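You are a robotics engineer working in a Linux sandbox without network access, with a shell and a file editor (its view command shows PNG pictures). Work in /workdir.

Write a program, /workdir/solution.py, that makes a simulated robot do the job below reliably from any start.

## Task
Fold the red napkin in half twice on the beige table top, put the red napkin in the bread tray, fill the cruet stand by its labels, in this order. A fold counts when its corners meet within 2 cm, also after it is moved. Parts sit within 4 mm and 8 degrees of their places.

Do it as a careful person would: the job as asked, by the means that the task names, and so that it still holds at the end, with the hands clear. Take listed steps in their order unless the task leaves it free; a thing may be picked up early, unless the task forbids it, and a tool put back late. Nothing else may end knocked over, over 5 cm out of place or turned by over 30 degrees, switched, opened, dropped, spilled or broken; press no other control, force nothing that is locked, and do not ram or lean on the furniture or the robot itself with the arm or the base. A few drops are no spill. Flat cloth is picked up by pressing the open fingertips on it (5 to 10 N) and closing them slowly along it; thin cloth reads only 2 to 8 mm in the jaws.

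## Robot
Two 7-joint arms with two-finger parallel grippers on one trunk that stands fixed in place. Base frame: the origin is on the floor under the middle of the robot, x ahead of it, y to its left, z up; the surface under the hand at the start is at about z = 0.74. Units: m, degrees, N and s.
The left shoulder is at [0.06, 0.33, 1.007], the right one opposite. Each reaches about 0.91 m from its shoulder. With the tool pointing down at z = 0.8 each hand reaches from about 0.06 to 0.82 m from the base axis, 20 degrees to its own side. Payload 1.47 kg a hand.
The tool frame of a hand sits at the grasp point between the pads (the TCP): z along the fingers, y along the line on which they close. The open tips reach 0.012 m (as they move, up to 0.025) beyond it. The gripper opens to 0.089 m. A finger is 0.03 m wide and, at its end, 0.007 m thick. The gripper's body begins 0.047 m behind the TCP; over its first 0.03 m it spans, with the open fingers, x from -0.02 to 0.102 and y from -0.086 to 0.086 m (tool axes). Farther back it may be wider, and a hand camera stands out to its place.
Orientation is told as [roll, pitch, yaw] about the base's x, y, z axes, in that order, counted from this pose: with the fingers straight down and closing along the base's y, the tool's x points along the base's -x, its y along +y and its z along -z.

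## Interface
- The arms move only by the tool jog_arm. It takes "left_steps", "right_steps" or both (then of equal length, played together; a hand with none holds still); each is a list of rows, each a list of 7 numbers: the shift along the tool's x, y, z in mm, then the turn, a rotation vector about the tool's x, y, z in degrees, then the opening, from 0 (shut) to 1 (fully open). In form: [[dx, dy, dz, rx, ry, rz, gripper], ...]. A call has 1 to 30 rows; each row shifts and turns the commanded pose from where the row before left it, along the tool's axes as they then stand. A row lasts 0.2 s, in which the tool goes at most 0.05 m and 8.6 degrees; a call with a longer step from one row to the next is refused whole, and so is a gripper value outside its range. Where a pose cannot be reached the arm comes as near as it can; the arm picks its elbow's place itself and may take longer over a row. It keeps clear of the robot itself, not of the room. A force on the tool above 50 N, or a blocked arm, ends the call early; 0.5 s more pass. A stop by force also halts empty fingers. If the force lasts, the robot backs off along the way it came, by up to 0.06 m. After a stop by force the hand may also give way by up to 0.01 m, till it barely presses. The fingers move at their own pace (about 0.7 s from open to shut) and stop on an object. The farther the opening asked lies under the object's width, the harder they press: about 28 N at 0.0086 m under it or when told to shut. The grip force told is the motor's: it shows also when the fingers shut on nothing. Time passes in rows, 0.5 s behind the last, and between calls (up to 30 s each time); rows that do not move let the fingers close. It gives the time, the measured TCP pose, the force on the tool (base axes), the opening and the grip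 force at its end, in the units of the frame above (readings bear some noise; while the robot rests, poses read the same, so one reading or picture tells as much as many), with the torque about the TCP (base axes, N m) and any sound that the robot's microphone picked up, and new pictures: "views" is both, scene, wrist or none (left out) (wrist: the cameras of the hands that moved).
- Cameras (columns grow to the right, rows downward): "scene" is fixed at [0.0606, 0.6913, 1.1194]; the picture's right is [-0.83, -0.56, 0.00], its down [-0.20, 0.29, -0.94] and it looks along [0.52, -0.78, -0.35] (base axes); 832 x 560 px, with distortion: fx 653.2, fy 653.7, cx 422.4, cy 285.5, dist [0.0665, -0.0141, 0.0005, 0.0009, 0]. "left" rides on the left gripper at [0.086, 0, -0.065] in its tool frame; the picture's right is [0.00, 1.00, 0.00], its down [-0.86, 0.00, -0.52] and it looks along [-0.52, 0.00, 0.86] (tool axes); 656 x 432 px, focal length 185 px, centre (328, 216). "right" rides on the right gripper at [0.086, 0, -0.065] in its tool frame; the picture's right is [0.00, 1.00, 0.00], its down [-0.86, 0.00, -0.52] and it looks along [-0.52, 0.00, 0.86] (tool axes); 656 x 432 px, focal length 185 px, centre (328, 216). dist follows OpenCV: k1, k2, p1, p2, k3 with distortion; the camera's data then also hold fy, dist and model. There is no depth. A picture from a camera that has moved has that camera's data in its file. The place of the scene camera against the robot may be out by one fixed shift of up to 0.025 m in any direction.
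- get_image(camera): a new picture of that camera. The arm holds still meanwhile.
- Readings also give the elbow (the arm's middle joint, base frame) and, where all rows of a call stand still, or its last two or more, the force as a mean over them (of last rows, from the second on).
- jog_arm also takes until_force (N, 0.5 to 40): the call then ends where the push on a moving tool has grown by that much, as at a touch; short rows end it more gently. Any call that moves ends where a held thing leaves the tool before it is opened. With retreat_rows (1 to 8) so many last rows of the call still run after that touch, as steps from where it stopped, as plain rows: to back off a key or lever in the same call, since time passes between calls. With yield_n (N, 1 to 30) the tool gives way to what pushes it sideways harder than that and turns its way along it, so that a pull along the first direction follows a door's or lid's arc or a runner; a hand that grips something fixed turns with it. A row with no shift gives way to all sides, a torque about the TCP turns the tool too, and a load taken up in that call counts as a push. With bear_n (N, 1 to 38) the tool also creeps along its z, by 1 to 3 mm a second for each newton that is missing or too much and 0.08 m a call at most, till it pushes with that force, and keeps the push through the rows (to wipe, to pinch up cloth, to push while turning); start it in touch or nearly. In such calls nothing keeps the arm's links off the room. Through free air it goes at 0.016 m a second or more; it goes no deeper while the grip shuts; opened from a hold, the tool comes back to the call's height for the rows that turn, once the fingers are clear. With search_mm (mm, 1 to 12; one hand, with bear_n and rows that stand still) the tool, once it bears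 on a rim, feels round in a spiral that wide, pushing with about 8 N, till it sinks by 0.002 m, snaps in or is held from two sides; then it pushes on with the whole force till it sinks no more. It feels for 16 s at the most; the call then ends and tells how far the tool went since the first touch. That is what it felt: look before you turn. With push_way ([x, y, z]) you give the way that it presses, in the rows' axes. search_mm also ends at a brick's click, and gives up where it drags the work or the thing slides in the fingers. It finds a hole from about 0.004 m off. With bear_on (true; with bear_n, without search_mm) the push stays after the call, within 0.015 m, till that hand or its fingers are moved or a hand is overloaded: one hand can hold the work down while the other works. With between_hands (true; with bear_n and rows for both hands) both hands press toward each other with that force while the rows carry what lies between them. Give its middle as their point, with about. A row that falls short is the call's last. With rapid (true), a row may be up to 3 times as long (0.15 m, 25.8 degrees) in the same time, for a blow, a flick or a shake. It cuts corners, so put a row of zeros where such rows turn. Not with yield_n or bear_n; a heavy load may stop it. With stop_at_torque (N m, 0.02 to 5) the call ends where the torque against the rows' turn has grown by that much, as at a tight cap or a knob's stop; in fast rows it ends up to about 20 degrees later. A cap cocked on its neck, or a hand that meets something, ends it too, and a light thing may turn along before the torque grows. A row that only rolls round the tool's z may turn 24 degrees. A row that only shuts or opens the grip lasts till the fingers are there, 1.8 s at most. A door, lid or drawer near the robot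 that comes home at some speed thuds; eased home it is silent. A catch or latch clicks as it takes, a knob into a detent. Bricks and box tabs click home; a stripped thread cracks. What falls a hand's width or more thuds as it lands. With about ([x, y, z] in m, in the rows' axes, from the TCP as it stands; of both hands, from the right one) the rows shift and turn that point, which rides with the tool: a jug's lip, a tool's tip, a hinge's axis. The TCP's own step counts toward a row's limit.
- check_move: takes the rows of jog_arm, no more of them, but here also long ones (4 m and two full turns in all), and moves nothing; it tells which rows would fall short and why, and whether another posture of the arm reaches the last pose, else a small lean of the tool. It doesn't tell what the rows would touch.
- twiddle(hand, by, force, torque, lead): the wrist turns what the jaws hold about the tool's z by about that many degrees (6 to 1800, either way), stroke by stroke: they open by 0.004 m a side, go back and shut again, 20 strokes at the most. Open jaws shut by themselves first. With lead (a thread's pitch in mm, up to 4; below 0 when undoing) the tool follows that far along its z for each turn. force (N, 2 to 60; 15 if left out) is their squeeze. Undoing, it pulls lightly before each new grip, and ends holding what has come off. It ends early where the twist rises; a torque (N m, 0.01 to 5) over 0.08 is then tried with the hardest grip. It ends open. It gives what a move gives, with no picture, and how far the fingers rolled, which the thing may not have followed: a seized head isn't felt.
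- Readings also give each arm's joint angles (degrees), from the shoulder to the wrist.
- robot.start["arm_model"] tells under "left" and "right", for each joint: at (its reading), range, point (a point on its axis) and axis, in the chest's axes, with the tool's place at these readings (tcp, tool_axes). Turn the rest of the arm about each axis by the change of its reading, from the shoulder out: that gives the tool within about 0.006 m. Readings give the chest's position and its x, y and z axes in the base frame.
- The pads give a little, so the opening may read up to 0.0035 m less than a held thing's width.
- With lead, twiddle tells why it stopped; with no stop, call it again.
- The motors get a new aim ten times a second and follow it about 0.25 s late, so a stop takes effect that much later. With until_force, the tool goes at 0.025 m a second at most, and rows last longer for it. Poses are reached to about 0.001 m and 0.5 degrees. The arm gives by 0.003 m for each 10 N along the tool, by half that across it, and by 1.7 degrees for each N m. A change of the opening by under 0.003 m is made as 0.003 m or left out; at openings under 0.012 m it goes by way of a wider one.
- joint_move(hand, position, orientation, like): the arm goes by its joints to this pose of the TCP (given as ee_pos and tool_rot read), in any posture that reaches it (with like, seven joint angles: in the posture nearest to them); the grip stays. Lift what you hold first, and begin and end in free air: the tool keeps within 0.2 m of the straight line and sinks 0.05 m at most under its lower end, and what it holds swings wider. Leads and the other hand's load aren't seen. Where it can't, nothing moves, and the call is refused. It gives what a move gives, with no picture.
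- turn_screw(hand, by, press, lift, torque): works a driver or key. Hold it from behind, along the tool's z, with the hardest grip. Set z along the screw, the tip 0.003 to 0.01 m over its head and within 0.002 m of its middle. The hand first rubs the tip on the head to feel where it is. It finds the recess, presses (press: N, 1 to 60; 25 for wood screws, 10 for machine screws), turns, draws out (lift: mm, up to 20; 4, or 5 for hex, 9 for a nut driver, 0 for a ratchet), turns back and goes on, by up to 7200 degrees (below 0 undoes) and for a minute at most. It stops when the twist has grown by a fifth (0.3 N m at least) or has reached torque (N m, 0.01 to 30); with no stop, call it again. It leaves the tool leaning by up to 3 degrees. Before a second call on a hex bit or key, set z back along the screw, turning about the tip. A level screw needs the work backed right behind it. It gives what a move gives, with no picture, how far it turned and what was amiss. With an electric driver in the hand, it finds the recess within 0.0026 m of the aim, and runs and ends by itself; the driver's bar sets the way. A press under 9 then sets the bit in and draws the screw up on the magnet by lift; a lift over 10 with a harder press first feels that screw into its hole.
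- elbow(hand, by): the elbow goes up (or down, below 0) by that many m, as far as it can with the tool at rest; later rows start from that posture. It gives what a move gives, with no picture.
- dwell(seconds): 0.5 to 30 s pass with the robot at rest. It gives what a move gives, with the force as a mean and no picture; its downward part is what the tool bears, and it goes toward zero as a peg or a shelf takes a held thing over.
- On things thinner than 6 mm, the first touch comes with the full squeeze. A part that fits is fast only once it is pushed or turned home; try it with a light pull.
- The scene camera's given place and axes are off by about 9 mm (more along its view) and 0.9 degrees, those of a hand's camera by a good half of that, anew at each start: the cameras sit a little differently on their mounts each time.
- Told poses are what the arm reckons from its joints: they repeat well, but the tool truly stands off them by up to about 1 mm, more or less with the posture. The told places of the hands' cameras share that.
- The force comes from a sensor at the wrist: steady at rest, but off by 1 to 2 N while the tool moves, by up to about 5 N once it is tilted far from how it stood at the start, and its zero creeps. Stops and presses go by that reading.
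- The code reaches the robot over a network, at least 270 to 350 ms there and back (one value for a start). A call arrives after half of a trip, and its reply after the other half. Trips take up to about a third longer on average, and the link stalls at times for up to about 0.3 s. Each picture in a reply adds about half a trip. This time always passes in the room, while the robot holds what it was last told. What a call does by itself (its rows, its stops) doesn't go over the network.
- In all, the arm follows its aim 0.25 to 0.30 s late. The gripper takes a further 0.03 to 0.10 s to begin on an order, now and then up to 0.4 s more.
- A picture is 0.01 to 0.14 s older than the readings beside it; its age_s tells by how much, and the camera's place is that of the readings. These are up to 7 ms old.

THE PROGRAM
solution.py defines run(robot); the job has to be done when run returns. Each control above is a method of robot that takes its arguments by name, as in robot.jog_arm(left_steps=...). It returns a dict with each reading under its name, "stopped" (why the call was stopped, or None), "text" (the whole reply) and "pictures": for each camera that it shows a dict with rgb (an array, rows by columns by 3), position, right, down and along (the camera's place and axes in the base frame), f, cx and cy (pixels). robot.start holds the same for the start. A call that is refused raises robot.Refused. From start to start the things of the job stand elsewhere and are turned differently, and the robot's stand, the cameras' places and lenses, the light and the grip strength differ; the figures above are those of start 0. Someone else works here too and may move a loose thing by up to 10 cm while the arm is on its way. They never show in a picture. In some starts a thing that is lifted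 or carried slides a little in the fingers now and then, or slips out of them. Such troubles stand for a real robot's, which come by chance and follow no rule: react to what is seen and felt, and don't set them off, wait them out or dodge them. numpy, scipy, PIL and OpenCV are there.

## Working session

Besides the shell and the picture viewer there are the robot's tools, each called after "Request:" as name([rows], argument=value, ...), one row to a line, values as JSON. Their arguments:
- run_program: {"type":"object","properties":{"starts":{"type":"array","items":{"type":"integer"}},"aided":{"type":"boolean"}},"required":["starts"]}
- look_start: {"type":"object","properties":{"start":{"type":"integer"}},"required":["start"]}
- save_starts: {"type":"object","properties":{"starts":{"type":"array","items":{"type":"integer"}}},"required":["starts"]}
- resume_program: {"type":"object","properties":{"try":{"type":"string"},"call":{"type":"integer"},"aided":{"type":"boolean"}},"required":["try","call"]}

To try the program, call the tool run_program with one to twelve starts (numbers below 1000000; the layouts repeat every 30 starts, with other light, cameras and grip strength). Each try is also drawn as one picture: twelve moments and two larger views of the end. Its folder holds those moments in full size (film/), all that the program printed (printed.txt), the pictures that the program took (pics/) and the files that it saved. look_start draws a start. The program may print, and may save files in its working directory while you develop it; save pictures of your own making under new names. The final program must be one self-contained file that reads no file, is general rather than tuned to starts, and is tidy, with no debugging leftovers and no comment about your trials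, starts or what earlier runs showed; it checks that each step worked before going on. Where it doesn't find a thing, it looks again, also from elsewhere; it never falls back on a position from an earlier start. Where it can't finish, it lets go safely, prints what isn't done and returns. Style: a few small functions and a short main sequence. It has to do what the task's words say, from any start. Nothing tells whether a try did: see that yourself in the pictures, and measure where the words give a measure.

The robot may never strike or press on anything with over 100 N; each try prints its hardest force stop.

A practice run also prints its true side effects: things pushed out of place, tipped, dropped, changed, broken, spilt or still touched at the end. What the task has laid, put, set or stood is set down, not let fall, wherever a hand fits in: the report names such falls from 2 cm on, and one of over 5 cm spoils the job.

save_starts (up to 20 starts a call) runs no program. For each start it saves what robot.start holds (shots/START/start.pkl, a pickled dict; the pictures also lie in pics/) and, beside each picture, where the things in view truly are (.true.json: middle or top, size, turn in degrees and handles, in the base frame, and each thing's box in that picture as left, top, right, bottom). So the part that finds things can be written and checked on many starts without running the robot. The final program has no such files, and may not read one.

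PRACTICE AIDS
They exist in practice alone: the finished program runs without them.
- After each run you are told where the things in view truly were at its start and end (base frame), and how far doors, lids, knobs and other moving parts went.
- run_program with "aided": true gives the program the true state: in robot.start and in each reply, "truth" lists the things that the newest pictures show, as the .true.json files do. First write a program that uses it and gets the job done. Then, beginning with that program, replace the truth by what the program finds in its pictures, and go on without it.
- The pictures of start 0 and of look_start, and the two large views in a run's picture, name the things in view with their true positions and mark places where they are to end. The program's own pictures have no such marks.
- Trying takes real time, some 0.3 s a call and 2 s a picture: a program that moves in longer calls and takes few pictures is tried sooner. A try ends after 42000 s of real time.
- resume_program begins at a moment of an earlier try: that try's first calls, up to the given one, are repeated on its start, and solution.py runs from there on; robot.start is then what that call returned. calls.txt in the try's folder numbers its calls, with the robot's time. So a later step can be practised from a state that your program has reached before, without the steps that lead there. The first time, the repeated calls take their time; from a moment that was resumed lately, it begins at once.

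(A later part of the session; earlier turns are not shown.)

Request:
run_program(starts=[643,650,635,652,647,630,631,633,639,641,655,632], aided=true)

```text
start 643: the program ran to its end; ended at 643 s after 268 calls; force stops 0; side effects: none; picture: runs/030_start643/film.png
truly, at the start (base frame, m): red napkin middle [0.446, 0.169, 0.759], its own corners [[0.352, 0.255, 0.749], [0.43, 0.173, 0.741], [0.53, 0.142, 0.741], [0.408, 0.207, 0.782]], 22% lying open; beige table top top [0.56, 0.0, 0.74], turned -90.0 degrees; set basket top [0.417, -0.212, 0.744], turned -89.0 degrees; salt cellar middle [0.507, -0.036, 0.771], turned 113.0 degrees; pepper pot middle [0.663, -0.13, 0.771], turned -96.0 degrees; oil cruet middle [0.604, -0.282, 0.787], turned -145.0 degrees; vinegar cruet middle [0.602, -0.163, 0.787], turned -114.0 degrees; herb shaker middle [0.531, 0.279, 0.771], turned 79.0 degrees; bread tray middle [0.417, -0.212, 0.757], turned -89.0 degrees; cruet stand middle [0.612, 0.03, 0.752], turned -90.0 degrees
truly, at the end (base frame, m): red napkin middle [0.343, 0.206, 0.745], its own corners [[0.219, 0.062, 0.741], [0.521, 0.097, 0.741], [0.459, 0.347, 0.741], [0.313, 0.314, 0.741]], 66% lying open; beige table top top [0.56, 0.0, 0.74], turned -90.0 degrees; set basket top [0.416, -0.213, 0.744], turned -88.0 degrees; salt cellar middle [0.625, 0.129, 0.776], turned 129.0 degrees; pepper pot middle [0.632, 0.083, 0.776], turned -53.0 degrees; oil cruet middle [0.64, 0.031, 0.792], turned -177.0 degrees; vinegar cruet middle [0.648, -0.017, 0.792], turned -114.0 degrees; herb shaker middle [0.659, -0.068, 0.776], turned 90.0 degrees; bread tray middle [0.416, -0.213, 0.757], turned -88.0 degrees; cruet stand middle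 [0.633, 0.031, 0.752], turned -80.0 degrees; cruet set leaflet middle [0.807, -0.042, 0.873], turned -90.0 degrees
truly, parts that move: dough mixer speed dial turns from 0 (shut) to 120 (open) degrees: 0 at the start, 0 to 0 on the way, 0 at the end; dough mixer guard turns from 0 (shut) to 80 (open) degrees: 0 at the start, 0 to 0 on the way, 0 at the end

start 650: the program ran to its end; ended at 668 s after 297 calls; force stops 2, the hardest at 70 N; side effects: none; picture: runs/030_start650/film.png
truly, at the start (base frame, m): red napkin middle [0.382, 0.122, 0.76], its own corners [[0.28, 0.202, 0.746], [0.355, 0.133, 0.742], [0.439, 0.124, 0.749], [0.336, 0.166, 0.778]], 22% lying open; beige table top top [0.56, 0.0, 0.74], turned -90.0 degrees; set basket top [0.336, -0.172, 0.744], turned -97.0 degrees; salt cellar middle [0.628, -0.177, 0.771], turned 67.0 degrees; pepper pot middle [0.514, -0.22, 0.771], turned 123.0 degrees; oil cruet middle [0.6, -0.289, 0.787], turned -129.0 degrees; vinegar cruet middle [0.521, -0.023, 0.787], turned 168.0 degrees; herb shaker middle [0.663, 0.29, 0.771], turned -171.0 degrees; bread tray middle [0.336, -0.172, 0.757], turned -97.0 degrees; cruet stand middle [0.612, 0.03, 0.752], turned -90.0 degrees
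truly, at the end (base frame, m): red napkin middle [0.391, 0.146, 0.742], its own corners [[0.247, -0.035, 0.742], [0.231, 0.277, 0.74], [0.541, 0.324, 0.741], [0.496, 0.029, 0.741]], 84% lying open; beige table top top [0.56, 0.0, 0.74], turned -90.0 degrees; set basket top [0.336, -0.172, 0.744], turned -97.0 degrees; salt cellar middle [0.621, 0.131, 0.776], turned 90.0 degrees; pepper pot middle [0.622, 0.081, 0.776], turned 135.0 degrees; oil cruet middle [0.621, 0.03, 0.792], turned -153.0 degrees; vinegar cruet middle [0.622, -0.02, 0.792], turned 159.0 degrees; herb shaker middle [0.621, -0.07, 0.776], turned -173.0 degrees; cruet stand middle [0.612, 0.03, 0.752], turned -90.0 degrees; bread tray middle [0.336, -0.172, 0.757], turned -97.0 degrees; cruet set leaflet middle [0.819, 0.0, 0.873], turned -90.0 degrees
truly, parts that move: dough mixer speed dial turns from 0 (shut) to 120 (open) degrees: 0 at the start, 0 to 0 on the way, 0 at the end; dough mixer guard turns from 0 (shut) to 80 (open) degrees: 0 at the start, 0 to 0 on the way, 0 at the end

start 635: the program ran to its end; ended at 343 s after 168 calls; force stops 0; side effects: none; picture: runs/030_start635/film.png
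truly, at the start (base frame, m): red napkin middle [0.54, 0.045, 0.756], its own corners [[0.464, 0.149, 0.741], [0.516, 0.055, 0.741], [0.602, -0.012, 0.741], [0.682, 0.09, 0.741]], 29% lying open; beige table top top [0.71, -0.05, 0.74], turned -90.0 degrees; set basket top [0.521, -0.199, 0.744], turned -87.0 degrees; salt cellar middle [0.645, -0.359, 0.771], turned 109.0 degrees; pepper pot middle [0.685, -0.263, 0.771], turned 114.0 degrees; oil cruet middle [0.757, -0.271, 0.787], turned 80.0 degrees; vinegar cruet middle [0.722, -0.188, 0.787], turned 12.0 degrees; herb shaker middle [0.666, -0.044, 0.771], turned 174.0 degrees; bread tray middle [0.521, -0.199, 0.757], turned -87.0 degrees; cruet stand middle [0.762, -0.02, 0.752], turned -90.0 degrees
truly, at the end (base frame, m): red napkin middle [0.506, -0.193, 0.758], its own corners [[0.493, -0.092, 0.751], [0.545, -0.175, 0.745], [0.497, -0.198, 0.744], [0.4, -0.061, 0.752]], 30% lying open; beige table top top [0.71, -0.05, 0.74], turned -90.0 degrees; set basket top [0.521, -0.199, 0.744], turned -87.0 degrees; salt cellar middle [0.645, -0.359, 0.771], turned 109.0 degrees; pepper pot middle [0.685, -0.263, 0.771], turned 114.0 degrees; oil cruet middle [0.757, -0.271, 0.787], turned 80.0 degrees; vinegar cruet middle [0.722, -0.188, 0.787], turned 12.0 degrees; herb shaker middle [0.772, 0.174, 0.771], turned 178.0 degrees; bread tray middle [0.521, -0.199, 0.757], turned -87.0 degrees; cruet stand middle [0.762, -0.02, 0.752], turned -90.0 degrees
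truly, parts that move: dough mixer speed dial turns from 0 (shut) to 120 (open) degrees: 0 at the start, 0 to 0 on the way, 0 at the end; dough mixer guard turns from 0 (shut) to 80 (open) degrees: 0 at the start, 0 to 0 on the way, 0 at the end

start 652: the program ran to its end; ended at 117 s after 39 calls; force stops 0; side effects: none; picture: runs/030_start652/film.png
truly, at the start (base frame, m): red napkin middle [0.588, 0.274, 0.758], its own corners [[0.492, 0.372, 0.741], [0.566, 0.281, 0.741], [0.71, 0.228, 0.741], [0.573, 0.349, 0.769]], 23% lying open; beige table top top [0.71, 0.1, 0.74], turned -90.0 degrees; set basket top [0.466, -0.026, 0.744], turned -90.0 degrees; salt cellar middle [0.715, -0.153, 0.771], turned 103.0 degrees; pepper pot middle [0.644, 0.084, 0.771], turned 11.0 degrees; oil cruet middle [0.641, -0.101, 0.787], turned -133.0 degrees; vinegar cruet middle [0.67, -0.024, 0.787], turned 44.0 degrees; herb shaker middle [0.684, 0.36, 0.771], turned 111.0 degrees; bread tray middle [0.466, -0.026, 0.757], turned -90.0 degrees; cruet stand middle [0.762, 0.13, 0.752], turned -90.0 degrees
truly, at the end (base frame, m): red napkin middle [0.588, 0.274, 0.758], its own corners [[0.492, 0.372, 0.741], [0.566, 0.281, 0.741], [0.71, 0.228, 0.741], [0.573, 0.349, 0.769]], 23% lying open; beige table top top [0.71, 0.1, 0.74], turned -90.0 degrees; set basket top [0.466, -0.026, 0.744], turned -90.0 degrees; salt cellar middle [0.715, -0.153, 0.771], turned 103.0 degrees; pepper pot middle [0.644, 0.084, 0.771], turned 11.0 degrees; oil cruet middle [0.641, -0.101, 0.787], turned -133.0 degrees; vinegar cruet middle [0.67, -0.024, 0.787], turned 44.0 degrees; herb shaker middle [0.684, 0.36, 0.771], turned 111.0 degrees;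 bread tray middle [0.466, -0.026, 0.757], turned -90.0 degrees

start 647: the program ran to its end; ended at 458 s after 222 calls; force stops 0; side effects: none; picture: runs/030_start647/film.png
truly, at the start (base frame, m): red napkin middle [0.545, 0.187, 0.76], its own corners [[0.465, 0.278, 0.76], [0.532, 0.192, 0.741], [0.619, 0.13, 0.741], [0.526, 0.249, 0.773]], 19% lying open; beige table top top [0.71, 0.05, 0.74], turned -90.0 degrees; set basket top [0.486, -0.132, 0.744], turned -92.0 degrees; salt cellar middle [0.678, 0.048, 0.771], turned -162.0 degrees; pepper pot middle [0.684, -0.012, 0.771], turned 153.0 degrees; oil cruet middle [0.662, -0.261, 0.787], turned -123.0 degrees; vinegar cruet middle [0.712, -0.108, 0.787], turned 172.0 degrees; herb shaker middle [0.699, 0.256, 0.771], turned -66.0 degrees; bread tray middle [0.486, -0.132, 0.757], turned -92.0 degrees
truly, at the end (base frame, m): red napkin middle [0.521, 0.222, 0.744], its own corners [[0.618, 0.356, 0.741], [0.63, 0.352, 0.741], [0.35, 0.232, 0.745], [0.357, 0.232, 0.744]], 45% lying open; beige table top top [0.71, 0.05, 0.74], turned -90.0 degrees; set basket top [0.486, -0.132, 0.744], turned -92.0 degrees; salt cellar middle [0.771, 0.179, 0.776], turned -145.0 degrees; pepper pot middle [0.77, 0.128, 0.776], turned 150.0 degrees; oil cruet middle [0.771, 0.078, 0.792], turned -129.0 degrees; vinegar cruet middle [0.772, 0.029, 0.792], turned 167.0 degrees; herb shaker middle [0.772, -0.021, 0.776], turned -71.0 degrees; cruet stand middle [0.763, 0.08, 0.752], turned -90.0 degrees; bread tray middle [0.486, -0.132, 0.757], turned -92.0 degrees; cruet set leaflet middle [0.956, 0.021, 0.873], turned -87.0 degrees
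truly, parts that move: dough mixer speed dial turns from 0 (shut) to 120 (open) degrees: 0 at the start, 0 to 0 on the way, 0 at the end; dough mixer guard turns from 0 (shut) to 80 (open) degrees: 0 at the start, 0 to 0 on the way, 0 at the end; drinks fridge door turns from 0 (shut) to 112 (open) degrees: 0 at the start, 0 to 0 on the way, 0 at the end

start 630: the program ran to its end; ended at 497 s after 231 calls; force stops 0; side effects: none; picture: runs/030_start630/film.png
truly, at the start (base frame, m): red napkin middle [0.484, 0.128, 0.76], its own corners [[0.366, 0.164, 0.757], [0.454, 0.118, 0.741], [0.6, 0.097, 0.741], [0.422, 0.185, 0.765]], 20% lying open; beige table top top [0.66, -0.05, 0.74], turned -90.0 degrees; set basket top [0.433, -0.25, 0.744], turned -89.0 degrees; salt cellar middle [0.845, -0.327, 0.771], turned -75.0 degrees; pepper pot middle [0.484, -0.07, 0.771], turned -162.0 degrees; oil cruet middle [0.678, -0.252, 0.787], turned 99.0 degrees; vinegar cruet middle [0.734, -0.206, 0.787], turned 173.0 degrees; herb shaker middle [0.726, 0.165, 0.771], turned -127.0 degrees; drinks fridge door middle [0.43, -0.737, 0.956], turned to 0.0 degrees (shut 0.0, open 112.0); drink can middle [0.62, -0.648, 0.852], turned -92.0 degrees; drink can middle [0.618, -0.56, 0.852], turned -91.0 degrees; drink can middle [0.619, -0.739, 0.852], turned -90.0 degrees; drink can middle [0.699, -0.65, 0.852], turned -92.0 degrees; drink can middle [0.698, -0.559, 0.852], turned -90.0 degrees; drink can middle [0.7, -0.741, 0.852], turned -92.0 degrees
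truly, at the end (base frame, m): red napkin middle [0.479, 0.139, 0.744], its own corners [[0.583, 0.27, 0.744], [0.316, 0.15, 0.741], [0.318, 0.146, 0.746], [0.58, 0.266, 0.744]], 44% lying open; beige table top top [0.66, -0.05, 0.74], turned -90.0 degrees; set basket top [0.433, -0.25, 0.744], turned -89.0 degrees; salt cellar middle [0.718, 0.078, 0.776], turned -72.0 degrees; pepper pot middle [0.72, 0.028, 0.776], turned -173.0 degrees; oil cruet middle [0.72, -0.021, 0.792], turned -168.0 degrees; vinegar cruet middle [0.721, -0.07, 0.792], turned -130.0 degrees; herb shaker middle [0.72, -0.122, 0.776], turned -133.0 degrees; cruet stand middle [0.712, -0.02, 0.752], turned -90.0 degrees; bread tray middle [0.433, -0.25, 0.757], turned -89.0 degrees; cruet set leaflet middle [0.899, -0.048, 0.873], turned -94.0 degrees
truly, parts that move: drinks fridge door turns from 0 (shut) to 112 (open) degrees: 0 at the start, 0 to 0 on the way, 0 at the end; dough mixer speed dial turns from 0 (shut) to 120 (open) degrees: 0 at the start, 0 to 0 on the way, 0 at the end; dough mixer guard turns from 0 (shut) to 80 (open) degrees: 0 at the start, 0 to 0 on the way, 0 at the end

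start 631: the program ran to its end; ended at 441 s after 204 calls; force stops 1, the hardest at 190 N; side effects: set napkin on the floor; picture: runs/030_start631/film.png
truly, at the start (base frame, m): red napkin middle [0.507, 0.167, 0.759], its own corners [[0.457, 0.264, 0.741], [0.476, 0.171, 0.741], [0.603, 0.084, 0.741], [0.451, 0.238, 0.762]], 22% lying open; beige table top top [0.66, 0.0, 0.74], turned -90.0 degrees; set basket top [0.439, -0.19, 0.744], turned -84.0 degrees; salt cellar middle [0.614, 0.001, 0.771], turned -131.0 degrees; pepper pot middle [0.605, -0.167, 0.771], turned 161.0 degrees; oil cruet middle [0.733, -0.163, 0.787], turned 67.0 degrees; vinegar cruet middle [0.625, -0.089, 0.787], turned 116.0 degrees; herb shaker middle [0.751, 0.2, 0.771], turned -86.0 degrees; bread tray middle [0.439, -0.19, 0.757], turned -84.0 degrees; cruet stand middle [0.712, 0.03, 0.752], turned -90.0 degrees
truly, at the end (base frame, m): red napkin middle [0.424, 0.44, 0.018], its own corners [[0.405, 0.406, 0.001], [0.488, 0.457, 0.003], [0.461, 0.51, 0.001], [0.401, 0.522, 0.016]], 20% lying open; beige table top top [0.66, 0.0, 0.74], turned -90.0 degrees; set basket top [0.439, -0.19, 0.744], turned -84.0 degrees; salt cellar middle [0.724, 0.276, 0.771], turned -135.0 degrees; pepper pot middle [0.605, -0.167, 0.771], turned 161.0 degrees; oil cruet middle [0.733, -0.163, 0.787], turned 67.0 degrees; vinegar cruet middle [0.665, -0.223, 0.787], turned 103.0 degrees; herb shaker middle [0.751, 0.2, 0.771], turned -86.0 degrees; cruet stand middle [0.712, 0.03, 0.752], turned -90.0 degrees; bread tray middle [0.439, -0.19, 0.757], turned -84.0 degrees
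truly, parts that move: dough mixer speed dial turns from 0 (shut) to 120 (open) degrees: 0 at the start, 0 to 0 on the way, 0 at the end; dough mixer guard turns from 0 (shut) to 80 (open) degrees: 0 at the start, 0 to 0 on the way, 0 at the end

start 633: the program ran to its end; ended at 632 s after 280 calls; force stops 0; side effects: none; picture: runs/030_start633/film.png
truly, at the start (base frame, m): red napkin middle [0.467, 0.093, 0.761], its own corners [[0.35, 0.122, 0.741], [0.433, 0.074, 0.741], [0.56, 0.084, 0.741], [0.43, 0.146, 0.768]], 19% lying open; beige table top top [0.66, -0.05, 0.74], turned -90.0 degrees; set basket top [0.458, -0.262, 0.744], turned -94.0 degrees; salt cellar middle [0.56, -0.088, 0.771], turned -109.0 degrees; pepper pot middle [0.725, -0.352, 0.771], turned 103.0 degrees; oil cruet middle [0.668, -0.259, 0.787], turned 60.0 degrees; vinegar cruet middle [0.685, -0.187, 0.787], turned 110.0 degrees; herb shaker middle [0.609, 0.151, 0.771], turned -154.0 degrees; bread tray middle [0.458, -0.262, 0.757], turned -94.0 degrees; cruet stand middle [0.712, -0.02, 0.752], turned -90.0 degrees
truly, at the end (base frame, m): red napkin middle [0.483, 0.114, 0.742], its own corners [[0.326, -0.034, 0.756], [0.337, 0.266, 0.766], [0.65, 0.282, 0.741], [0.635, -0.043, 0.746]], 92% lying open; beige table top top [0.66, -0.05, 0.74], turned -90.0 degrees; set basket top [0.458, -0.262, 0.744], turned -94.0 degrees; salt cellar middle [0.63, -0.119, 0.756], turned -113.0 degrees; pepper pot middle [0.699, 0.036, 0.776], turned 140.0 degrees; oil cruet middle [0.705, -0.013, 0.792], turned 100.0 degrees; vinegar cruet middle [0.61, 0.212, 0.756], turned 104.0 degrees; herb shaker middle [0.717, -0.114, 0.776], turned -150.0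 degrees; cruet stand middle [0.695, -0.015, 0.752], turned -83.0 degrees; bread tray middle [0.458, -0.262, 0.757], turned -94.0 degrees; cruet set leaflet middle [0.887, -0.003, 0.873], turned -89.0 degrees
truly, parts that move: dough mixer speed dial turns from 0 (shut) to 120 (open) degrees: 0 at the start, 0 to 0 on the way, 0 at the end; dough mixer guard turns from 0 (shut) to 80 (open) degrees: 0 at the start, 0 to 0 on the way, 0 at the end

start 639: the program ran to its end; ended at 555 s after 247 calls; force stops 0; side effects: none; picture: runs/030_start639/film.png
truly, at the start (base frame, m): red napkin middle [0.481, 0.068, 0.76], its own corners [[0.401, 0.16, 0.753], [0.453, 0.075, 0.741], [0.574, -0.003, 0.743], [0.442, 0.101, 0.789]], 21% lying open; beige table top top [0.66, 0.0, 0.74], turned -90.0 degrees; set basket top [0.436, -0.203, 0.744], turned -87.0 degrees; salt cellar middle [0.684, -0.165, 0.771], turned 43.0 degrees; pepper pot middle [0.742, -0.275, 0.771], turned 165.0 degrees; oil cruet middle [0.642, -0.258, 0.787], turned 5.0 degrees; vinegar cruet middle [0.538, -0.034, 0.787], turned 97.0 degrees; herb shaker middle [0.62, 0.191, 0.771], turned -53.0 degrees; bread tray middle [0.436, -0.203, 0.757], turned -87.0 degrees; cruet stand middle [0.712, 0.03, 0.752], turned -90.0 degrees
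truly, at the end (base frame, m): red napkin middle [0.439, -0.229, 0.749], its own corners [[0.346, -0.157, 0.756], [0.352, -0.153, 0.75], [0.358, -0.151, 0.751], [0.348, -0.171, 0.745]], 23% lying open; beige table top top [0.66, 0.0, 0.74], turned -90.0 degrees; set basket top [0.436, -0.203, 0.744], turned -87.0 degrees; salt cellar middle [0.684, -0.165, 0.771], turned 43.0 degrees; pepper pot middle [0.742, -0.275, 0.771], turned 165.0 degrees; oil cruet middle [0.642, -0.258, 0.787], turned 5.0 degrees; vinegar cruet middle [0.6, -0.165, 0.787], turned 96.0 degrees; herb shaker middle [0.724, 0.216, 0.771], turned -35.0 degrees; bread tray middle [0.436, -0.203, 0.757], turned -87.0 degrees; cruet stand middle [0.712, 0.03, 0.752], turned -90.0 degrees
truly, parts that move: dough mixer speed dial turns from 0 (shut) to 120 (open) degrees: 0 at the start, 0 to 0 on the way, 0 at the end; dough mixer guard turns from 0 (shut) to 80 (open) degrees: 0 at the start, 0 to 0 on the way, 0 at the end; drinks fridge door turns from 0 (shut) to 112 (open) degrees: 0 at the start, 0 to 0 on the way, 0 at the end

start 641: the program ran to its end; ended at 620 s after 250 calls; force stops 1, the hardest at 51 N; side effects: none; picture: runs/030_start641/film.png
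truly, at the start (base frame, m): red napkin middle [0.425, 0.067, 0.757], its own corners [[0.343, 0.159, 0.741], [0.401, 0.073, 0.74], [0.515, 0.021, 0.741], [0.408, 0.085, 0.783]], 22% lying open; beige table top top [0.61, -0.05, 0.74], turned -90.0 degrees; set basket top [0.442, -0.247, 0.744], turned -100.0 degrees; salt cellar middle [0.667, -0.357, 0.771], turned 146.0 degrees; pepper pot middle [0.711, -0.293, 0.771], turned -166.0 degrees; oil cruet middle [0.63, -0.258, 0.787], turned 99.0 degrees; vinegar cruet middle [0.645, -0.204, 0.787], turned 86.0 degrees; herb shaker middle [0.567, 0.05, 0.771], turned 76.0 degrees; cruet stand middle [0.662, -0.02, 0.752], turned -90.0 degrees; bread tray middle [0.442, -0.247, 0.757], turned -100.0 degrees; cruet set leaflet middle [0.869, -0.05, 0.873], turned -90.0 degrees
truly, at the end (base frame, m): red napkin middle [0.352, 0.121, 0.742], its own corners [[0.276, -0.052, 0.741], [0.284, 0.285, 0.741], [0.507, 0.286, 0.744], [0.501, -0.037, 0.752]], 81% lying open; beige table top top [0.61, -0.05, 0.74], turned -90.0 degrees; set basket top [0.442, -0.247, 0.744], turned -100.0 degrees; salt cellar middle [0.681, 0.078, 0.776], turned -124.0 degrees; pepper pot middle [0.675, 0.027, 0.776], turned -165.0 degrees; oil cruet middle [0.665, -0.022, 0.792], turned -168.0 degrees; vinegar cruet middle [0.658, -0.071, 0.792], turned 83.0 degrees; herb shaker middle [0.655, -0.121, 0.776], turned 88.0 degrees; bread tray middle [0.442, -0.247, 0.757], turned -100.0 degrees; cruet stand middle [0.658, -0.021, 0.752], turned -98.0 degrees; cruet set leaflet middle [0.869, -0.05, 0.873], turned -90.0 degrees
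truly, parts that move: dough mixer speed dial turns from 0 (shut) to 120 (open) degrees: 0 at the start, 0 to 0 on the way, 0 at the end; dough mixer guard turns from 0 (shut) to 80 (open) degrees: 0 at the start, 0 to 0 on the way, 0 at the end

start 655: the program ran to its end; ended at 620 s after 259 calls; force stops 0; side effects: none; picture: runs/030_start655/film.png
truly, at the start (base frame, m): red napkin middle [0.428, 0.098, 0.758], its own corners [[0.347, 0.203, 0.744], [0.393, 0.099, 0.741], [0.498, 0.08, 0.741], [0.436, 0.111, 0.759]], 22% lying open; beige table top top [0.61, -0.05, 0.74], turned -90.0 degrees; set basket top [0.383, -0.233, 0.744], turned -93.0 degrees; salt cellar middle [0.633, -0.181, 0.771], turned -101.0 degrees; pepper pot middle [0.576, 0.03, 0.771], turned 157.0 degrees; oil cruet middle [0.697, -0.251, 0.787], turned -13.0 degrees; vinegar cruet middle [0.547, -0.098, 0.787], turned 140.0 degrees; herb shaker middle [0.73, -0.097, 0.771], turned -24.0 degrees; bread tray middle [0.383, -0.233, 0.757], turned -93.0 degrees; cruet stand middle [0.662, -0.02, 0.752], turned -90.0 degrees
truly, at the end (base frame, m): red napkin middle [0.333, 0.115, 0.741], its own corners [[0.261, -0.043, 0.741], [0.229, 0.264, 0.717], [0.497, 0.276, 0.741], [0.43, -0.009, 0.741]], 81% lying open; beige table top top [0.61, -0.05, 0.74], turned -90.0 degrees; set basket top [0.383, -0.233, 0.744], turned -93.0 degrees; salt cellar middle [0.67, 0.086, 0.776], turned -113.0 degrees; pepper pot middle [0.67, 0.037, 0.776], turned 176.0 degrees; oil cruet middle [0.67, -0.013, 0.792], turned -18.0 degrees; vinegar cruet middle [0.669, -0.063, 0.792], turned 126.0 degrees; herb shaker middle [0.667, -0.114, 0.776], turned -24.0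 degrees; bread tray middle [0.383, -0.233, 0.757], turned -93.0 degrees; cruet stand middle [0.661, -0.014, 0.752], turned -91.0 degrees; cruet set leaflet middle [0.872, 0.001, 0.873], turned -89.0 degrees
truly, parts that move: dough mixer speed dial turns from 0 (shut) to 120 (open) degrees: 0 at the start, 0 to 0 on the way, 0 at the end; dough mixer guard turns from 0 (shut) to 80 (open) degrees: 0 at the start, 0 to 0 on the way, 0 at the end

start 632: the program ran to its end; ended at 365 s after 162 calls; force stops 0; side effects: none; picture: runs/030_start632/film.png
truly, at the start (base frame, m): red napkin middle [0.492, 0.121, 0.761], its own corners [[0.439, 0.245, 0.741], [0.483, 0.132, 0.742], [0.54, 0.003, 0.741], [0.455, 0.18, 0.783]], 23% lying open; beige table top top [0.61, 0.05, 0.74], turned -90.0 degrees; set basket top [0.396, -0.092, 0.744], turned -92.0 degrees; salt cellar middle [0.608, -0.255, 0.771], turned -102.0 degrees; pepper pot middle [0.609, -0.092, 0.771], turned -144.0 degrees; oil cruet middle [0.678, -0.17, 0.787], turned 132.0 degrees; vinegar cruet middle [0.733, -0.106, 0.787], turned -111.0 degrees; herb shaker middle [0.697, 0.284, 0.771], turned 16.0 degrees; bread tray middle [0.396, -0.092, 0.757], turned -92.0 degrees; cruet stand middle [0.662, 0.08, 0.752], turned -90.0 degrees
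truly, at the end (base frame, m): red napkin middle [0.492, 0.121, 0.761], its own corners [[0.439, 0.245, 0.741], [0.483, 0.132, 0.742], [0.54, 0.003, 0.741], [0.455, 0.18, 0.783]], 23% lying open; beige table top top [0.61, 0.05, 0.74], turned -90.0 degrees; set basket top [0.396, -0.092, 0.744], turned -92.0 degrees; salt cellar middle [0.675, 0.185, 0.776], turned -84.0 degrees; pepper pot middle [0.674, 0.132, 0.776], turned -140.0 degrees; oil cruet middle [0.673, 0.082, 0.792], turned 133.0 degrees; vinegar cruet middle [0.672, 0.032, 0.792], turned -119.0 degrees; herb shaker middle [0.67, -0.015, 0.776], turned 6.0 degrees; bread tray middle [0.396, -0.092, 0.757], turned -92.0 degrees; cruet stand middle [0.664, 0.084, 0.752], turned -91.0 degrees; cruet set leaflet middle [0.869, 0.05, 0.873], turned -90.0 degrees
truly, parts that move: drinks fridge door turns from 0 (shut) to 112 (open) degrees: 0 at the start, 0 to 0 on the way, 0 at the end; dough mixer speed dial turns from 0 (shut) to 120 (open) degrees: 0 at the start, 0 to 0 on the way, 0 at the end; dough mixer guard turns from 0 (shut) to 80 (open) degrees: 0 at the start, 0 to 0 on the way, 0 at the end
```

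```bash
cd /workdir && python3 w/sum.py '030*' 1 | sed 's/ #[0-9]*//g' | cut -c1-900
```

```text
030_start630  |R0 a0.179 T w31 w24  |R1 a0.331 H w31 w24  |R2 a0.359 H w19 w19  |R3 a0.801 H w29 w19  |R4 a0.817 H w24 w19  |R5 a0.979 [311 332 d450/455] H w24 w19  |R6 a1.022 [322 331 d457/464] H w19 w19 laid[29 36]  |RF1 a0.52 [6 7] w108 w91 <run_path>.Failed: the napkin is not in sight pepper-done[5 7] herbs-done[5 7] oil-done[5 7] vinegar-done[5 7] salt-done[5 7] salt-done[5 7]
030_start631  |R0 a0.203 T w32 w20  |R1 a0.408 T w15 w20  |R2 a0.679 T w20 w20  |R3 a0.375 T w20 w25  |R4 a0.381 H w32 w20  |R5 a0.953 [266 331 d435/451] H w25 w25  |R6 a1.008 [308 330 d456/460] H w20 w25  |R7 a1.035 [318 336 d459/470] H w20 w20 laid[21 22]  |RF1 a0.492 [4 15] w20 w32 mid[12 15]  |RF2 a0.499 [7 12] w32 w27 mid[6 13] hang<8 18 34> layA<5 8 42> hang<8 21 25> layB<5 8 41> hang<8 21 30> shaken<8 20 29> layD<5 8 39> freed<5 8 40> ironed<7 38 74> STOP:n row 1 (right hand): the force on the tool passed its limit at 190 N <run_path>.Failed: the napkin is not in sight
030_start632 REFUSED joint_move it found no way there; nothing moved REFUSED joint_move it found no way there; nothing moved REFUSED joint_move it found no way there; nothing moved REFUSED joint_move it found no way there; nothing moved REFUSED joint_move it found no way there; nothing moved REFUSED joint_move it found no way there; nothing moved SHORT [('right', array([  0.466,  -0.032,   1.056, -90.276,   2.093,   REFUSED joint_move it found no way there; nothing moved REFUSED joint_move it found no way there; nothing moved REFUSED joint_move it found no way there; nothing moved SHORT [('right', array([  0.466,  -0.032,   1.056, -90.276,   2.093,   <run_path>.Failed: the right arm finds no way SHORT [('left', array([ 0.472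,  0.064,  0.983, 90.816, -1.715,  1.076]
030_start633  |R0 a0.18 T w16 w16  |R1 a0.539 H w19 w24  |R2 a0.94 [304 322 d419/467] H w19 w24  |R3 a1.016 [311 330 d439/471] H w19 w27  |R4 a0.968 [305 328 d426/469] H w97 w19  |R5 a0.93 H w65 w24  |R6 a0.882 H w24 w24  |R7 a0.966 [289 322 d436/450] H w19 w19 <run_path>.Failed: the napkin does not lie flat STOP:n row 3 (left hand): it sank and bears again, or is held from two side <run_path>.Failed: out of sight or reach: salt, vinegar
030_start635  |R0 a0.285 T w25 w21  |R1 a0.556 H w25 w21  |R2 a0.857 [263 333 d397/469] H w21 w21  |R3 a0.942 [300 332 d449/453] H w87 w21  |R4 a0.98 [294 331 d447/460] H w21 w25 laid[32 36]  |RF1 a0.519 [13 14] w21 w29 mid[9 12] hang<32 33 96> layA<19 34 62> hang<16 21 80> layB<13 26 61> hang<12 21 74> shaken<11 29 78> layD<16 39 79> freed<16 39 79> SHORT [('left', array([ 0.546,  0.224,  0.851, 69.498, -1.721,  0.537] ironed<44 68 137> SHORT [('left', array([ 0.558,  0.235,  0.777, 72.499,  1.461, -0.356] SHORT [('left', array([ 0.561,  0.239,  0.777, 72.994,  1.838, -0.144] nipped1<47 69 134> SHORT [('right', array([  0.486,   0.041,   0.77 , -63.1  ,  -3.71 ,    |RF2 a0.249 <40 61 136> w29 w887
030_start639  |R0 a0.197 T w41 w20  |R1 a0.316 H w24 w24  |R2 a0.451 H w32 w20  |R3 a0.471 T w0 w20  |R4 a0.465 H w20 w24  |R5 a0.667 H w24 w24  |R6 a0.979 [314 334 d451/468] H w20 w24  |R7 a1.011 [316 333 d449/472] H w20 w24 laid[17 28]  |RF1 a0.493 [6 7] w32 w43 mid[6 10] hang<8 11 23> layA<4 5 29> hang<5 9 20> layB<4 6 31> hang<5 8 19> shaken<7 8 17> layD<2 6 29> freed<2 6 29> ironed<5 5 27> nipping<12 13 30> nipped0<10 12 32> nipping<14 17 37> nipped1<12 14 32>  |RF2 a0.215 <10 12 31> slid<8 12 25> w60 w888 taken<8 10 24> hang<7 8 22> laid<7 9 23> tray<6 9 23>
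030_start641  |R0 a0.213 T w26 w99  |R1 a0.629 H w19 w83  |R2 a0.947 [310 330 d447/458] H STOP:n row 16 (left hand): the force on the tool passed its limit at 51 N ( STOP:n row 1 (left hand): the held thing left the tool; the commanded pose w0 w19  |R3 a0.893 [285 329 d425/444] H w19 w6  |R4 a0.904 [283 330 d426/455] H w19 w19  |R5 a0.91 [301 329 d449/450] H w96 w19  |R6 a0.887 H w26 w26  |R7 a0.884 [277 331 d418/439] H w19 w19 <run_path>.Failed: the napkin does not lie flat STOP:n row 3 (right hand): it sank and bears again, or is held from two sid
030_start643  |R0 a0.198 T w24 w89  |R1 a0.354 T w24 w19  |R2 a0.34 T w36 w17 STOP:n row 12 (right hand): the held thing left the tool; the commanded pos  |R3 a0.199 H w36 w43  |R4 a0.252 H w101 w65  |R5 a0.265 T w19 w24  |R6 a0.222 H w19 w24  |R7 a0.55 H w19 w48 <run_path>.Failed: the napkin does not lie flat SHORT [('right', array([  0.606,  -0.162,   0.821, -88.002,   0.486,  
030_start647  |R0 a0.17 T w20 w24  |R1 a0.524 H w24 w20 SHORT [('left', array([ 0.651,  0.359,  0.808, 90.   ,  0.1  , -0.1  ]  |R2 a0.988 [304 331 d448/453] H w24 w20  |R3 a1.011 [323 333 d460/465] H w20 w24 laid[20 26]  |RF1 a0.51 [3 6] w20 w27 <run_path>.Failed: the napkin is not in sight salt-done[7 13] salt-done[7 13] pepper-done[7 13] STOP:n row 3 (left hand): it sank and bears again, or is held from two side herbs-done[7 13] oil-done[7 13] vinegar-done[7 13]
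030_start650  |R0 a0.211 T w21 w21  |R1 a0.58 H w24 w28  |R2 a1.012 [310 326 d450/456] H w21 w115  |R3 a1.019 [313 330 d457/458] H w21 w21  |R0 a1.011 [261 334 d396/465] H w21 w21  |R1 a0.975 [278 331 d400/460] H STOP:n row 9 (left hand): the force on the tool passed its limit at 70 N (t  |R2 a0.978 [278 331 d405/462] H w21 w21 STOP:n row 2 (right hand): the arm was blocked; the commanded pose is now t STOP:n row 2 (right hand): the arm was blocked (forearm on something outsid STOP:n row 2 (right hand): the arm was blocked (forearm on something outsid  |R3 a0.954 [268 304 d365/452] H STOP:n row 9 (left hand): the force on the tool passed its limit at 60 N (t  |R4 a0.958 [266 311 d366/457] H w21 w24  |R5 a0.961 [254 314 d371/452] H w21 w24  |R6 a0.903 H w21 w24  |R7 a0.944 [261 317 d370/464] H w21 w28 <run_path>.Failed: the napkin does not lie flat
030_start652 <run_path>.Failed: the cruet stand or the bread tray is not in sight <run_path>.Failed: the cruet stand or the bread tray is not in sight
030_start655  |R0 a0.228 T w21 w25  |R1 a0.514 H w21 w25  |R2 a0.889 [291 320 d425/448] H w21 w21  |R3 a0.832 H w21 w21  |R4 a0.947 [281 327 d401/463] H w15 w21  |R5 a0.876 H w21 w21  |R6 a0.947 [270 323 d383/462] H w21 w21  |R7 a0.896 H w25 w40 <run_path>.Failed: the napkin does not lie flat
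```

```bash
cd /workdir && for d in runs/030*; do echo "== $d"; grep -E "^(__main__\.)?(solution\.)?Failed|Error|FILLED|ROOM|STOP|SHORT|SOUND|REFUSED" $d/log.txt | cut -c1-170 | grep -v "push on\|grown" | head -14; done
```

```text
== runs/030_start630
  #26 t52.9 STOP stopped in row 6 (right hand): the force on the tool changed by as much as was asked; the 
ROOM t 56.2
  #39 t84.6 STOP stopped in row 2 (right hand): the force on the tool changed by as much as was asked; the 
  #147 t331.0 STOP stopped in row 14 (left hand): the force on the tool changed by as much as was asked; the 
  #161 t357.5 STOP stopped in row 14 (left hand): the force on the tool changed by as much as was asked; the 
  #176 t392.2 STOP stopped in row 14 (right hand): the force on the tool changed by as much as was asked; the
  #190 t421.3 STOP stopped in row 14 (right hand): the force on the tool changed by as much as was asked; the
  #202 t448.6 STOP stopped in row 7 (right hand): the force on the tool changed by as much as was asked; the 
  #217 t478.8 STOP stopped in row 14 (left hand): the force on the tool changed by as much as was asked; the 
FILLED t 495.9
== runs/030_start631
  #25 t58.9 STOP stopped in row 7 (right hand): the force on the tool changed by as much as was asked; the 
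  #39 t87.6 STOP stopped in row 6 (left hand): the force on the tool changed by as much as was asked; the c
ROOM t 91.3
  #52 t116.9 STOP stopped in row 3 (right hand): the force on the tool changed by as much as was asked; the 
  #65 t147.3 STOP stopped in row 1 (right hand): the force on the tool changed by as much as was asked; the 
  #200 t436.6 STOP stopped in row 1 (right hand): the force on the tool passed its limit at 190 N (the readin
== runs/030_start632
ROOM t 24.2
REFUSED joint_move it found no way there; nothing moved
REFUSED joint_move it found no way there; nothing moved
REFUSED joint_move it found no way there; nothing moved
REFUSED joint_move it found no way there; nothing moved
REFUSED joint_move it found no way there; nothing moved
REFUSED joint_move it found no way there; nothing moved
SHORT [('right', array([  0.466,  -0.032,   1.056, -90.276,   2.093,  -1.31 ]), array([  0.466,  -0.015,   1.074, -90.478,   1.889,  -1.316,   0.089]))]
REFUSED joint_move it found no way there; nothing moved
REFUSED joint_move it found no way there; nothing moved
REFUSED joint_move it found no way there; nothing moved
SHORT [('right', array([  0.466,  -0.032,   1.056, -90.276,   2.093,  -1.31 ]), array([  0.466,  -0.002,   1.086, -90.276,   2.093,  -1.31 ,   0.089]))]
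SHORT [('left', array([ 0.472,  0.064,  0.983, 90.816, -1.715,  1.076]), array([ 0.475,  0.059,  1.   , 90.397, -0.189, -1.601,  0.089])), ('right', array([  0.468,  -0.0
  #53 t116.3 STOP stopped in row 13 (left hand): the force on the tool changed by as much as was asked; the 
== runs/030_start633
  #25 t55.9 STOP stopped in row 7 (left hand): the force on the tool changed by as much as was asked; the c
  #38 t79.7 STOP stopped in row 6 (right hand): the force on the tool changed by as much as was asked; the 
ROOM t 83.0
  #51 t116.4 STOP stopped in row 4 (right hand): the force on the tool changed by as much as was asked; the 
  #157 t365.9 STOP stopped in row 12 (right hand): the force on the tool changed by as much as was asked; the
  #171 t393.5 STOP stopped in row 14 (right hand): the force on the tool changed by as much as was asked; the
  #186 t425.9 STOP stopped in row 14 (left hand): the force on the tool changed by as much as was asked; the 
  #201 t458.1 STOP stopped in row 14 (right hand): the force on the tool changed by as much as was asked; the
  #216 t493.3 STOP stopped in row 14 (left hand): the force on the tool changed by as much as was asked; the 
  #241 t547.5 STOP stopped in row 7 (right hand): the force on the tool changed by as much as was asked; the 
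  #256 t576.6 STOP stopped in row 3 (left hand): the force on the tool changed by as much as was asked; the c
  #257 t593.7 STOP stopped in row 3 (left hand): it sank and bears again, or is held from two sides; the comm
  #260 t602.5 STOP stopped in row 7 (left hand): the force on the tool changed by as much as was asked; the c
    rig.move({h:dict(opening=OPEN,z=1.0) for h in HANDS}); fill_stand(rig); log('FILLED t',rig.reading['time'])
== runs/030_start635
  #25 t58.6 STOP stopped in row 7 (left hand): the force on the tool changed by as much as was asked; the c
ROOM t 62.1
  #38 t87.4 STOP stopped in row 3 (right hand): the force on the tool changed by as much as was asked; the 
SHORT [('left', array([ 0.546,  0.224,  0.851, 69.498, -1.721,  0.537]), array([ 0.555,  0.23 ,  0.86 , 71.683,  0.   ,  0.   ,  0.089]))]
SHORT [('left', array([ 0.558,  0.235,  0.777, 72.499,  1.461, -0.356]), array([ 0.549,  0.238,  0.767, 71.683,  0.   ,  0.   ,  0.065]))]
SHORT [('left', array([ 0.561,  0.239,  0.777, 72.994,  1.838, -0.144]), array([ 0.551,  0.24 ,  0.767, 71.683,  0.   ,  0.   ,  0.065]))]
SHORT [('right', array([  0.486,   0.041,   0.77 , -63.1  ,  -3.71 ,   7.313]), array([  0.501,   0.063,   0.795, -63.615,  -0.506,  11.259,   0.03 ]))]
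== runs/030_start639
  #26 t58.3 STOP stopped in row 2 (left hand): the force on the tool changed by as much as was asked; the c
  #29 t65.0 STOP stopped in row 2 (left hand): the force on the tool changed by as much as was asked; the c
  #53 t114.4 STOP stopped in row 7 (left hand): the force on the tool changed by as much as was asked; the c
  #66 t141.6 STOP stopped in row 5 (right hand): the force on the tool changed by as much as was asked; the 
ROOM t 145.1
  #79 t175.5 STOP stopped in row 3 (right hand): the force on the tool changed by as much as was asked; the 
== runs/030_start641
  #26 t64.2 STOP stopped in row 6 (left hand): the force on the tool changed by as much as was asked; the c
ROOM t 67.5
  #39 t99.5 STOP stopped in row 3 (right hand): the force on the tool changed by as much as was asked; the 
  #60 t158.0 STOP stopped in row 16 (left hand): the force on the tool passed its limit at 51 N (the reading
  #63 t170.5 STOP stopped in row 1 (left hand): the held thing left the tool; the commanded pose is now the 
  #143 t356.2 STOP stopped in row 6 (right hand): the force on the tool changed by as much as was asked; the 
  #144 t360.0 STOP stopped in row 3 (right hand): it sank and bears again, or is held from two sides; the com
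  #158 t390.9 STOP stopped in row 14 (right hand): the force on the tool changed by as much as was asked; the
  #172 t421.1 STOP stopped in row 7 (right hand): the force on the tool changed by as much as was asked; the 
  #187 t469.9 STOP stopped in row 7 (right hand): the force on the tool changed by as much as was asked; the 
  #221 t571.6 STOP stopped in row 7 (right hand): the force on the tool changed by as much as was asked; the 
  #236 t601.6 STOP stopped in row 14 (left hand): the force on the tool changed by as much as was asked; the 
FILLED t 618.8
== runs/030_start643
  #26 t55.8 STOP stopped in row 7 (left hand): the force on the tool changed by as much as was asked; the c
  #38 t78.2 STOP stopped in row 6 (left hand): the force on the tool changed by as much as was asked; the c
ROOM t 82.4
  #51 t109.8 STOP stopped in row 2 (right hand): the force on the tool changed by as much as was asked; the 
  #76 t173.3 STOP stopped in row 12 (right hand): the held thing left the tool; the commanded pose is now th
  #163 t393.4 STOP stopped in row 13 (left hand): the force on the tool changed by as much as was asked; the 
  #178 t422.5 STOP stopped in row 7 (right hand): the force on the tool changed by as much as was asked; the 
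  #194 t473.6 STOP stopped in row 13 (left hand): the force on the tool changed by as much as was asked; the 
  #208 t502.1 STOP stopped in row 12 (left hand): the force on the tool changed by as much as was asked; the 
  #223 t530.5 STOP stopped in row 3 (right hand): the force on the tool changed by as much as was asked; the 
SHORT [('right', array([  0.606,  -0.162,   0.821, -88.002,   0.486,   0.417]), array([  0.602,  -0.165,   0.807, -87.98 ,   0.   ,  -0.   ,   0.   ]))]
  #227 t554.3 STOP stopped in row 2 (right hand): the force on the tool changed by as much as was asked; the 
  #253 t604.8 STOP stopped in row 7 (right hand): the force on the tool changed by as much as was asked; the 
FILLED t 641.4
== runs/030_start647
  #25 t53.7 STOP stopped in row 7 (left hand): the force on the tool changed by as much as was asked; the c
  #37 t73.8 STOP stopped in row 6 (left hand): the force on the tool changed by as much as was asked; the c
  #50 t100.1 STOP stopped in row 7 (right hand): the force on the tool changed by as much as was asked; the 
ROOM t 103.4
SHORT [('left', array([ 0.651,  0.359,  0.808, 90.   ,  0.1  , -0.1  ]), array([ 0.652,  0.358,  0.836, 90.   ,  0.3  ,  0.   ,  0.04 ])), ('right', array([ 0.649,  0.09 
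  #136 t301.0 STOP stopped in row 7 (right hand): the force on the tool changed by as much as was asked; the 
  #151 t328.8 STOP stopped in row 13 (left hand): the force on the tool changed by as much as was asked; the 
  #165 t353.7 STOP stopped in row 13 (left hand): the force on the tool changed by as much as was asked; the 
  #179 t380.2 STOP stopped in row 7 (left hand): the force on the tool changed by as much as was asked; the c
  #180 t383.9 STOP stopped in row 3 (left hand): it sank and bears again, or is held from two sides; the comm
  #194 t410.8 STOP stopped in row 14 (left hand): the force on the tool changed by as much as was asked; the 
  #208 t437.5 STOP stopped in row 11 (left hand): the force on the tool changed by as much as was asked; the 
FILLED t 456.4
== runs/030_start650
  #26 t58.3 STOP stopped in row 6 (left hand): the force on the tool changed by as much as was asked; the c
ROOM t 61.9
  #102 t258.1 STOP stopped in row 9 (left hand): the force on the tool passed its limit at 70 N (the readings
  #110 t274.0 STOP stopped in row 2 (right hand): the arm was blocked; the commanded pose is now the measured
  #112 t276.1 STOP stopped in row 2 (right hand): the arm was blocked (forearm on something outside); the com
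  #114 t281.7 STOP stopped in row 2 (right hand): the arm was blocked (forearm on something outside); the com
  #118 t289.7 STOP stopped in row 9 (left hand): the force on the tool passed its limit at 60 N (the readings
  #207 t487.5 STOP stopped in row 12 (right hand): the force on the tool changed by as much as was asked; the
  #223 t520.4 STOP stopped in row 13 (left hand): the force on the tool changed by as much as was asked; the 
  #237 t548.4 STOP stopped in row 14 (left hand): the force on the tool changed by as much as was asked; the 
  #251 t579.8 STOP stopped in row 14 (left hand): the force on the tool changed by as much as was asked; the 
  #265 t609.4 STOP stopped in row 13 (left hand): the force on the tool changed by as much as was asked; the 
FILLED t 666.5
== runs/030_start652
    sc=make_room(rig,survey(rig)); log('ROOM t',rig.reading['time'])
    rig.move({h:dict(opening=OPEN,z=1.0) for h in HANDS}); fill_stand(rig); log('FILLED t',rig.reading['time'])
== runs/030_start655
  #25 t63.3 STOP stopped in row 6 (left hand): the force on the tool changed by as much as was asked; the c
  #38 t88.2 STOP stopped in row 6 (right hand): the force on the tool changed by as much as was asked; the 
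ROOM t 91.6
  #160 t396.5 STOP stopped in row 14 (right hand): the force on the tool changed by as much as was asked; the
  #175 t425.9 STOP stopped in row 7 (left hand): the force on the tool changed by as much as was asked; the c
  #190 t479.4 STOP stopped in row 13 (left hand): the force on the tool changed by as much as was asked; the 
  #203 t514.6 STOP stopped in row 7 (right hand): the force on the tool changed by as much as was asked; the 
  #218 t547.0 STOP stopped in row 14 (left hand): the force on the tool changed by as much as was asked; the 
  #230 t574.0 STOP stopped in row 7 (left hand): the force on the tool changed by as much as was asked; the c
  #245 t603.0 STOP stopped in row 14 (right hand): the force on the tool changed by as much as was asked; the
FILLED t 619.0
```

```bash
cd /workdir && cat w/q2.py w/q1.py; ls runs/030_start655 | grep look | tr '\n' ' '; grep -E "^pair|^ROUND" runs/030_start655/log.txt | cut -c1-200
```

```text
exec(open('w/dv.py').read())
# rectified views with true corners: COLS SCALE run:tag ...
ims=[];lab=[]
for a in sys.argv[3:]:
    r,t=a.split(':'); run=glob.glob('runs/'+r)[0]
    for tt in t.split(','):
        vs=views(run,'*_*t_'+tt)[-2:]
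        if not vs: continue
        n=vs[-1].truth['red napkin']; c=np.array(n['own_corners']); T=vec(vs[0].truth['beige table top']['top'][:2]); mid=T+SPREAD_AT
        o=vec(mid+(.22,.22),.742); im=[plane(v,o,(0,-.001,0),(-.001,0,0),440,440) for v in vs]
        im=np.concatenate([im[0][:,:220],im[-1][:,220:]],1).copy()
        im=np.clip(im*1.3,0,255).astype(np.uint8)
        for i,p in enumerate(c): 
            q=(int((o[1]-p[1])*1000),int((o[0]-p[0])*1000)); cv2.circle(im,q,4,(0,255,0),1); cv2.putText(im,'%d'%round((p[2]-.74)*1000),q,0,.5,(255,0,0),1)
        ims.append(im); lab.append(r[-3:]+tt)
sheet(ims,'w/a.jpg',int(sys.argv[1]),float(sys.argv[2]),labels=lab)
exec(open('w/dv.py').read())
import sys
ims=[];lab=[]
crop=[int(x) for x in sys.argv[3].split(',')] if sys.argv[3]!='-' else None
for pat in sys.argv[4:]:
  for f in sorted(glob.glob('runs/'+pat)):
    im=pickle.load(open(f,'rb'))['pic']['rgb'][...,::-1]; ims.append(im); lab.append(f.split('start')[1].replace('shot_','')[:-4])
sheet(ims,'w/a.jpg',int(sys.argv[1]),float(sys.argv[2]),crop=crop,labels=lab)
shot_045_left_look0.pkl shot_046_right_look0.pkl shot_058_left_look1.pkl shot_059_right_look1.pkl shot_069_left_look2.pkl shot_070_right_look2.pkl shot_080_left_look3.pkl shot_081_right_look3.pkl shot_091_left_look4.pkl shot_092_right_look4.pkl shot_102_left_look5.pkl shot_103_right_look5.pkl shot_113_left_look6.pkl shot_114_right_look6.pkl shot_124_left_look7.pkl shot_125_right_look7.pkl ROUND 0 call 46 area 0.228 [0.157 0.198 0.129 0.144] [0.002 0.063 0.004 0.005]
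pair False False [  0.37   0.19   0.77 -42.21   0.     0.  ] [  0.5    0.01   0.77 -62.02   0.     0.  ]
ROUND 1 call 59 area 0.514 [0.157 0.186 0.294 0.337] [0.003 0.009 0.015 0.003]
pair True False [ 0.48  0.14  0.77 55.47  0.    0.  ] [ 0.39 -0.    0.77 55.47  0.    0.  ]
ROUND 2 call 70 area 0.889 [0.287 0.307 0.305 0.291] [0.009 0.016 0.002 0.005]
pair True False [ 0.25  0.22  0.77 90.94 -0.25 15.  ] [  0.25  -0.04   0.77 -89.06   0.     0.  ]
ROUND 3 call 81 area 0.832 [0.27  0.323 0.252 0.299] [0.002 0.01  0.026 0.005]
pair True False [ 0.49  0.2   0.77 89.34  0.    0.  ] [  0.49  -0.02   0.77 -90.66   0.     0.  ]
ROUND 4 call 92 area 0.947 [0.299 0.331 0.26  0.331] [0.002 0.01  0.029 0.005]
pair True False [ 0.25  0.28  0.77 90.39 -0.15 22.  ] [  0.25   0.02   0.77 -89.61   0.     0.  ]
ROUND 5 call 103 area 0.876 [0.272 0.328 0.249 0.329] [0.003 0.006 0.029 0.014]
pair True False [ 0.49 -0.02  0.77 -2.7   0.    0.  ] [ 0.26 -0.01  0.77 -2.7   0.    0.  ]
ROUND 6 call 114 area 0.947 [0.27  0.314 0.306 0.321] [0.006 0.029 0.003 0.001]
pair True False [ 0.25  0.24  0.77 91.28 -0.33 15.  ] [  0.26  -0.04   0.77 -88.72   0.     0.  ]
ROUND 7 call 125 area 0.896 [0.244 0.309 0.309 0.329] [0.001 0.029 0.004 0.006]
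pair True False [ 0.24  0.27  0.77 91.98 -0.76 21.99] [  0.26  -0.02   0.77 -88.02   0.     0.  ]
```

```bash
cd /workdir && sed -i 's/mid=T+SPREAD_AT/mid=spread_place(T)/' w/q2.py && python3 w/q2.py 6 0.7 '030_start655:look2,look3,look4,look5,look6,look7' '030_start641:look2,look3,look4,look5,look6,look7' '030_start650:look2,look3,look4,look5,look6,look7' '030_start633:look2,look3,look4,look5,look6,look7'
```

```text
(no output)
```

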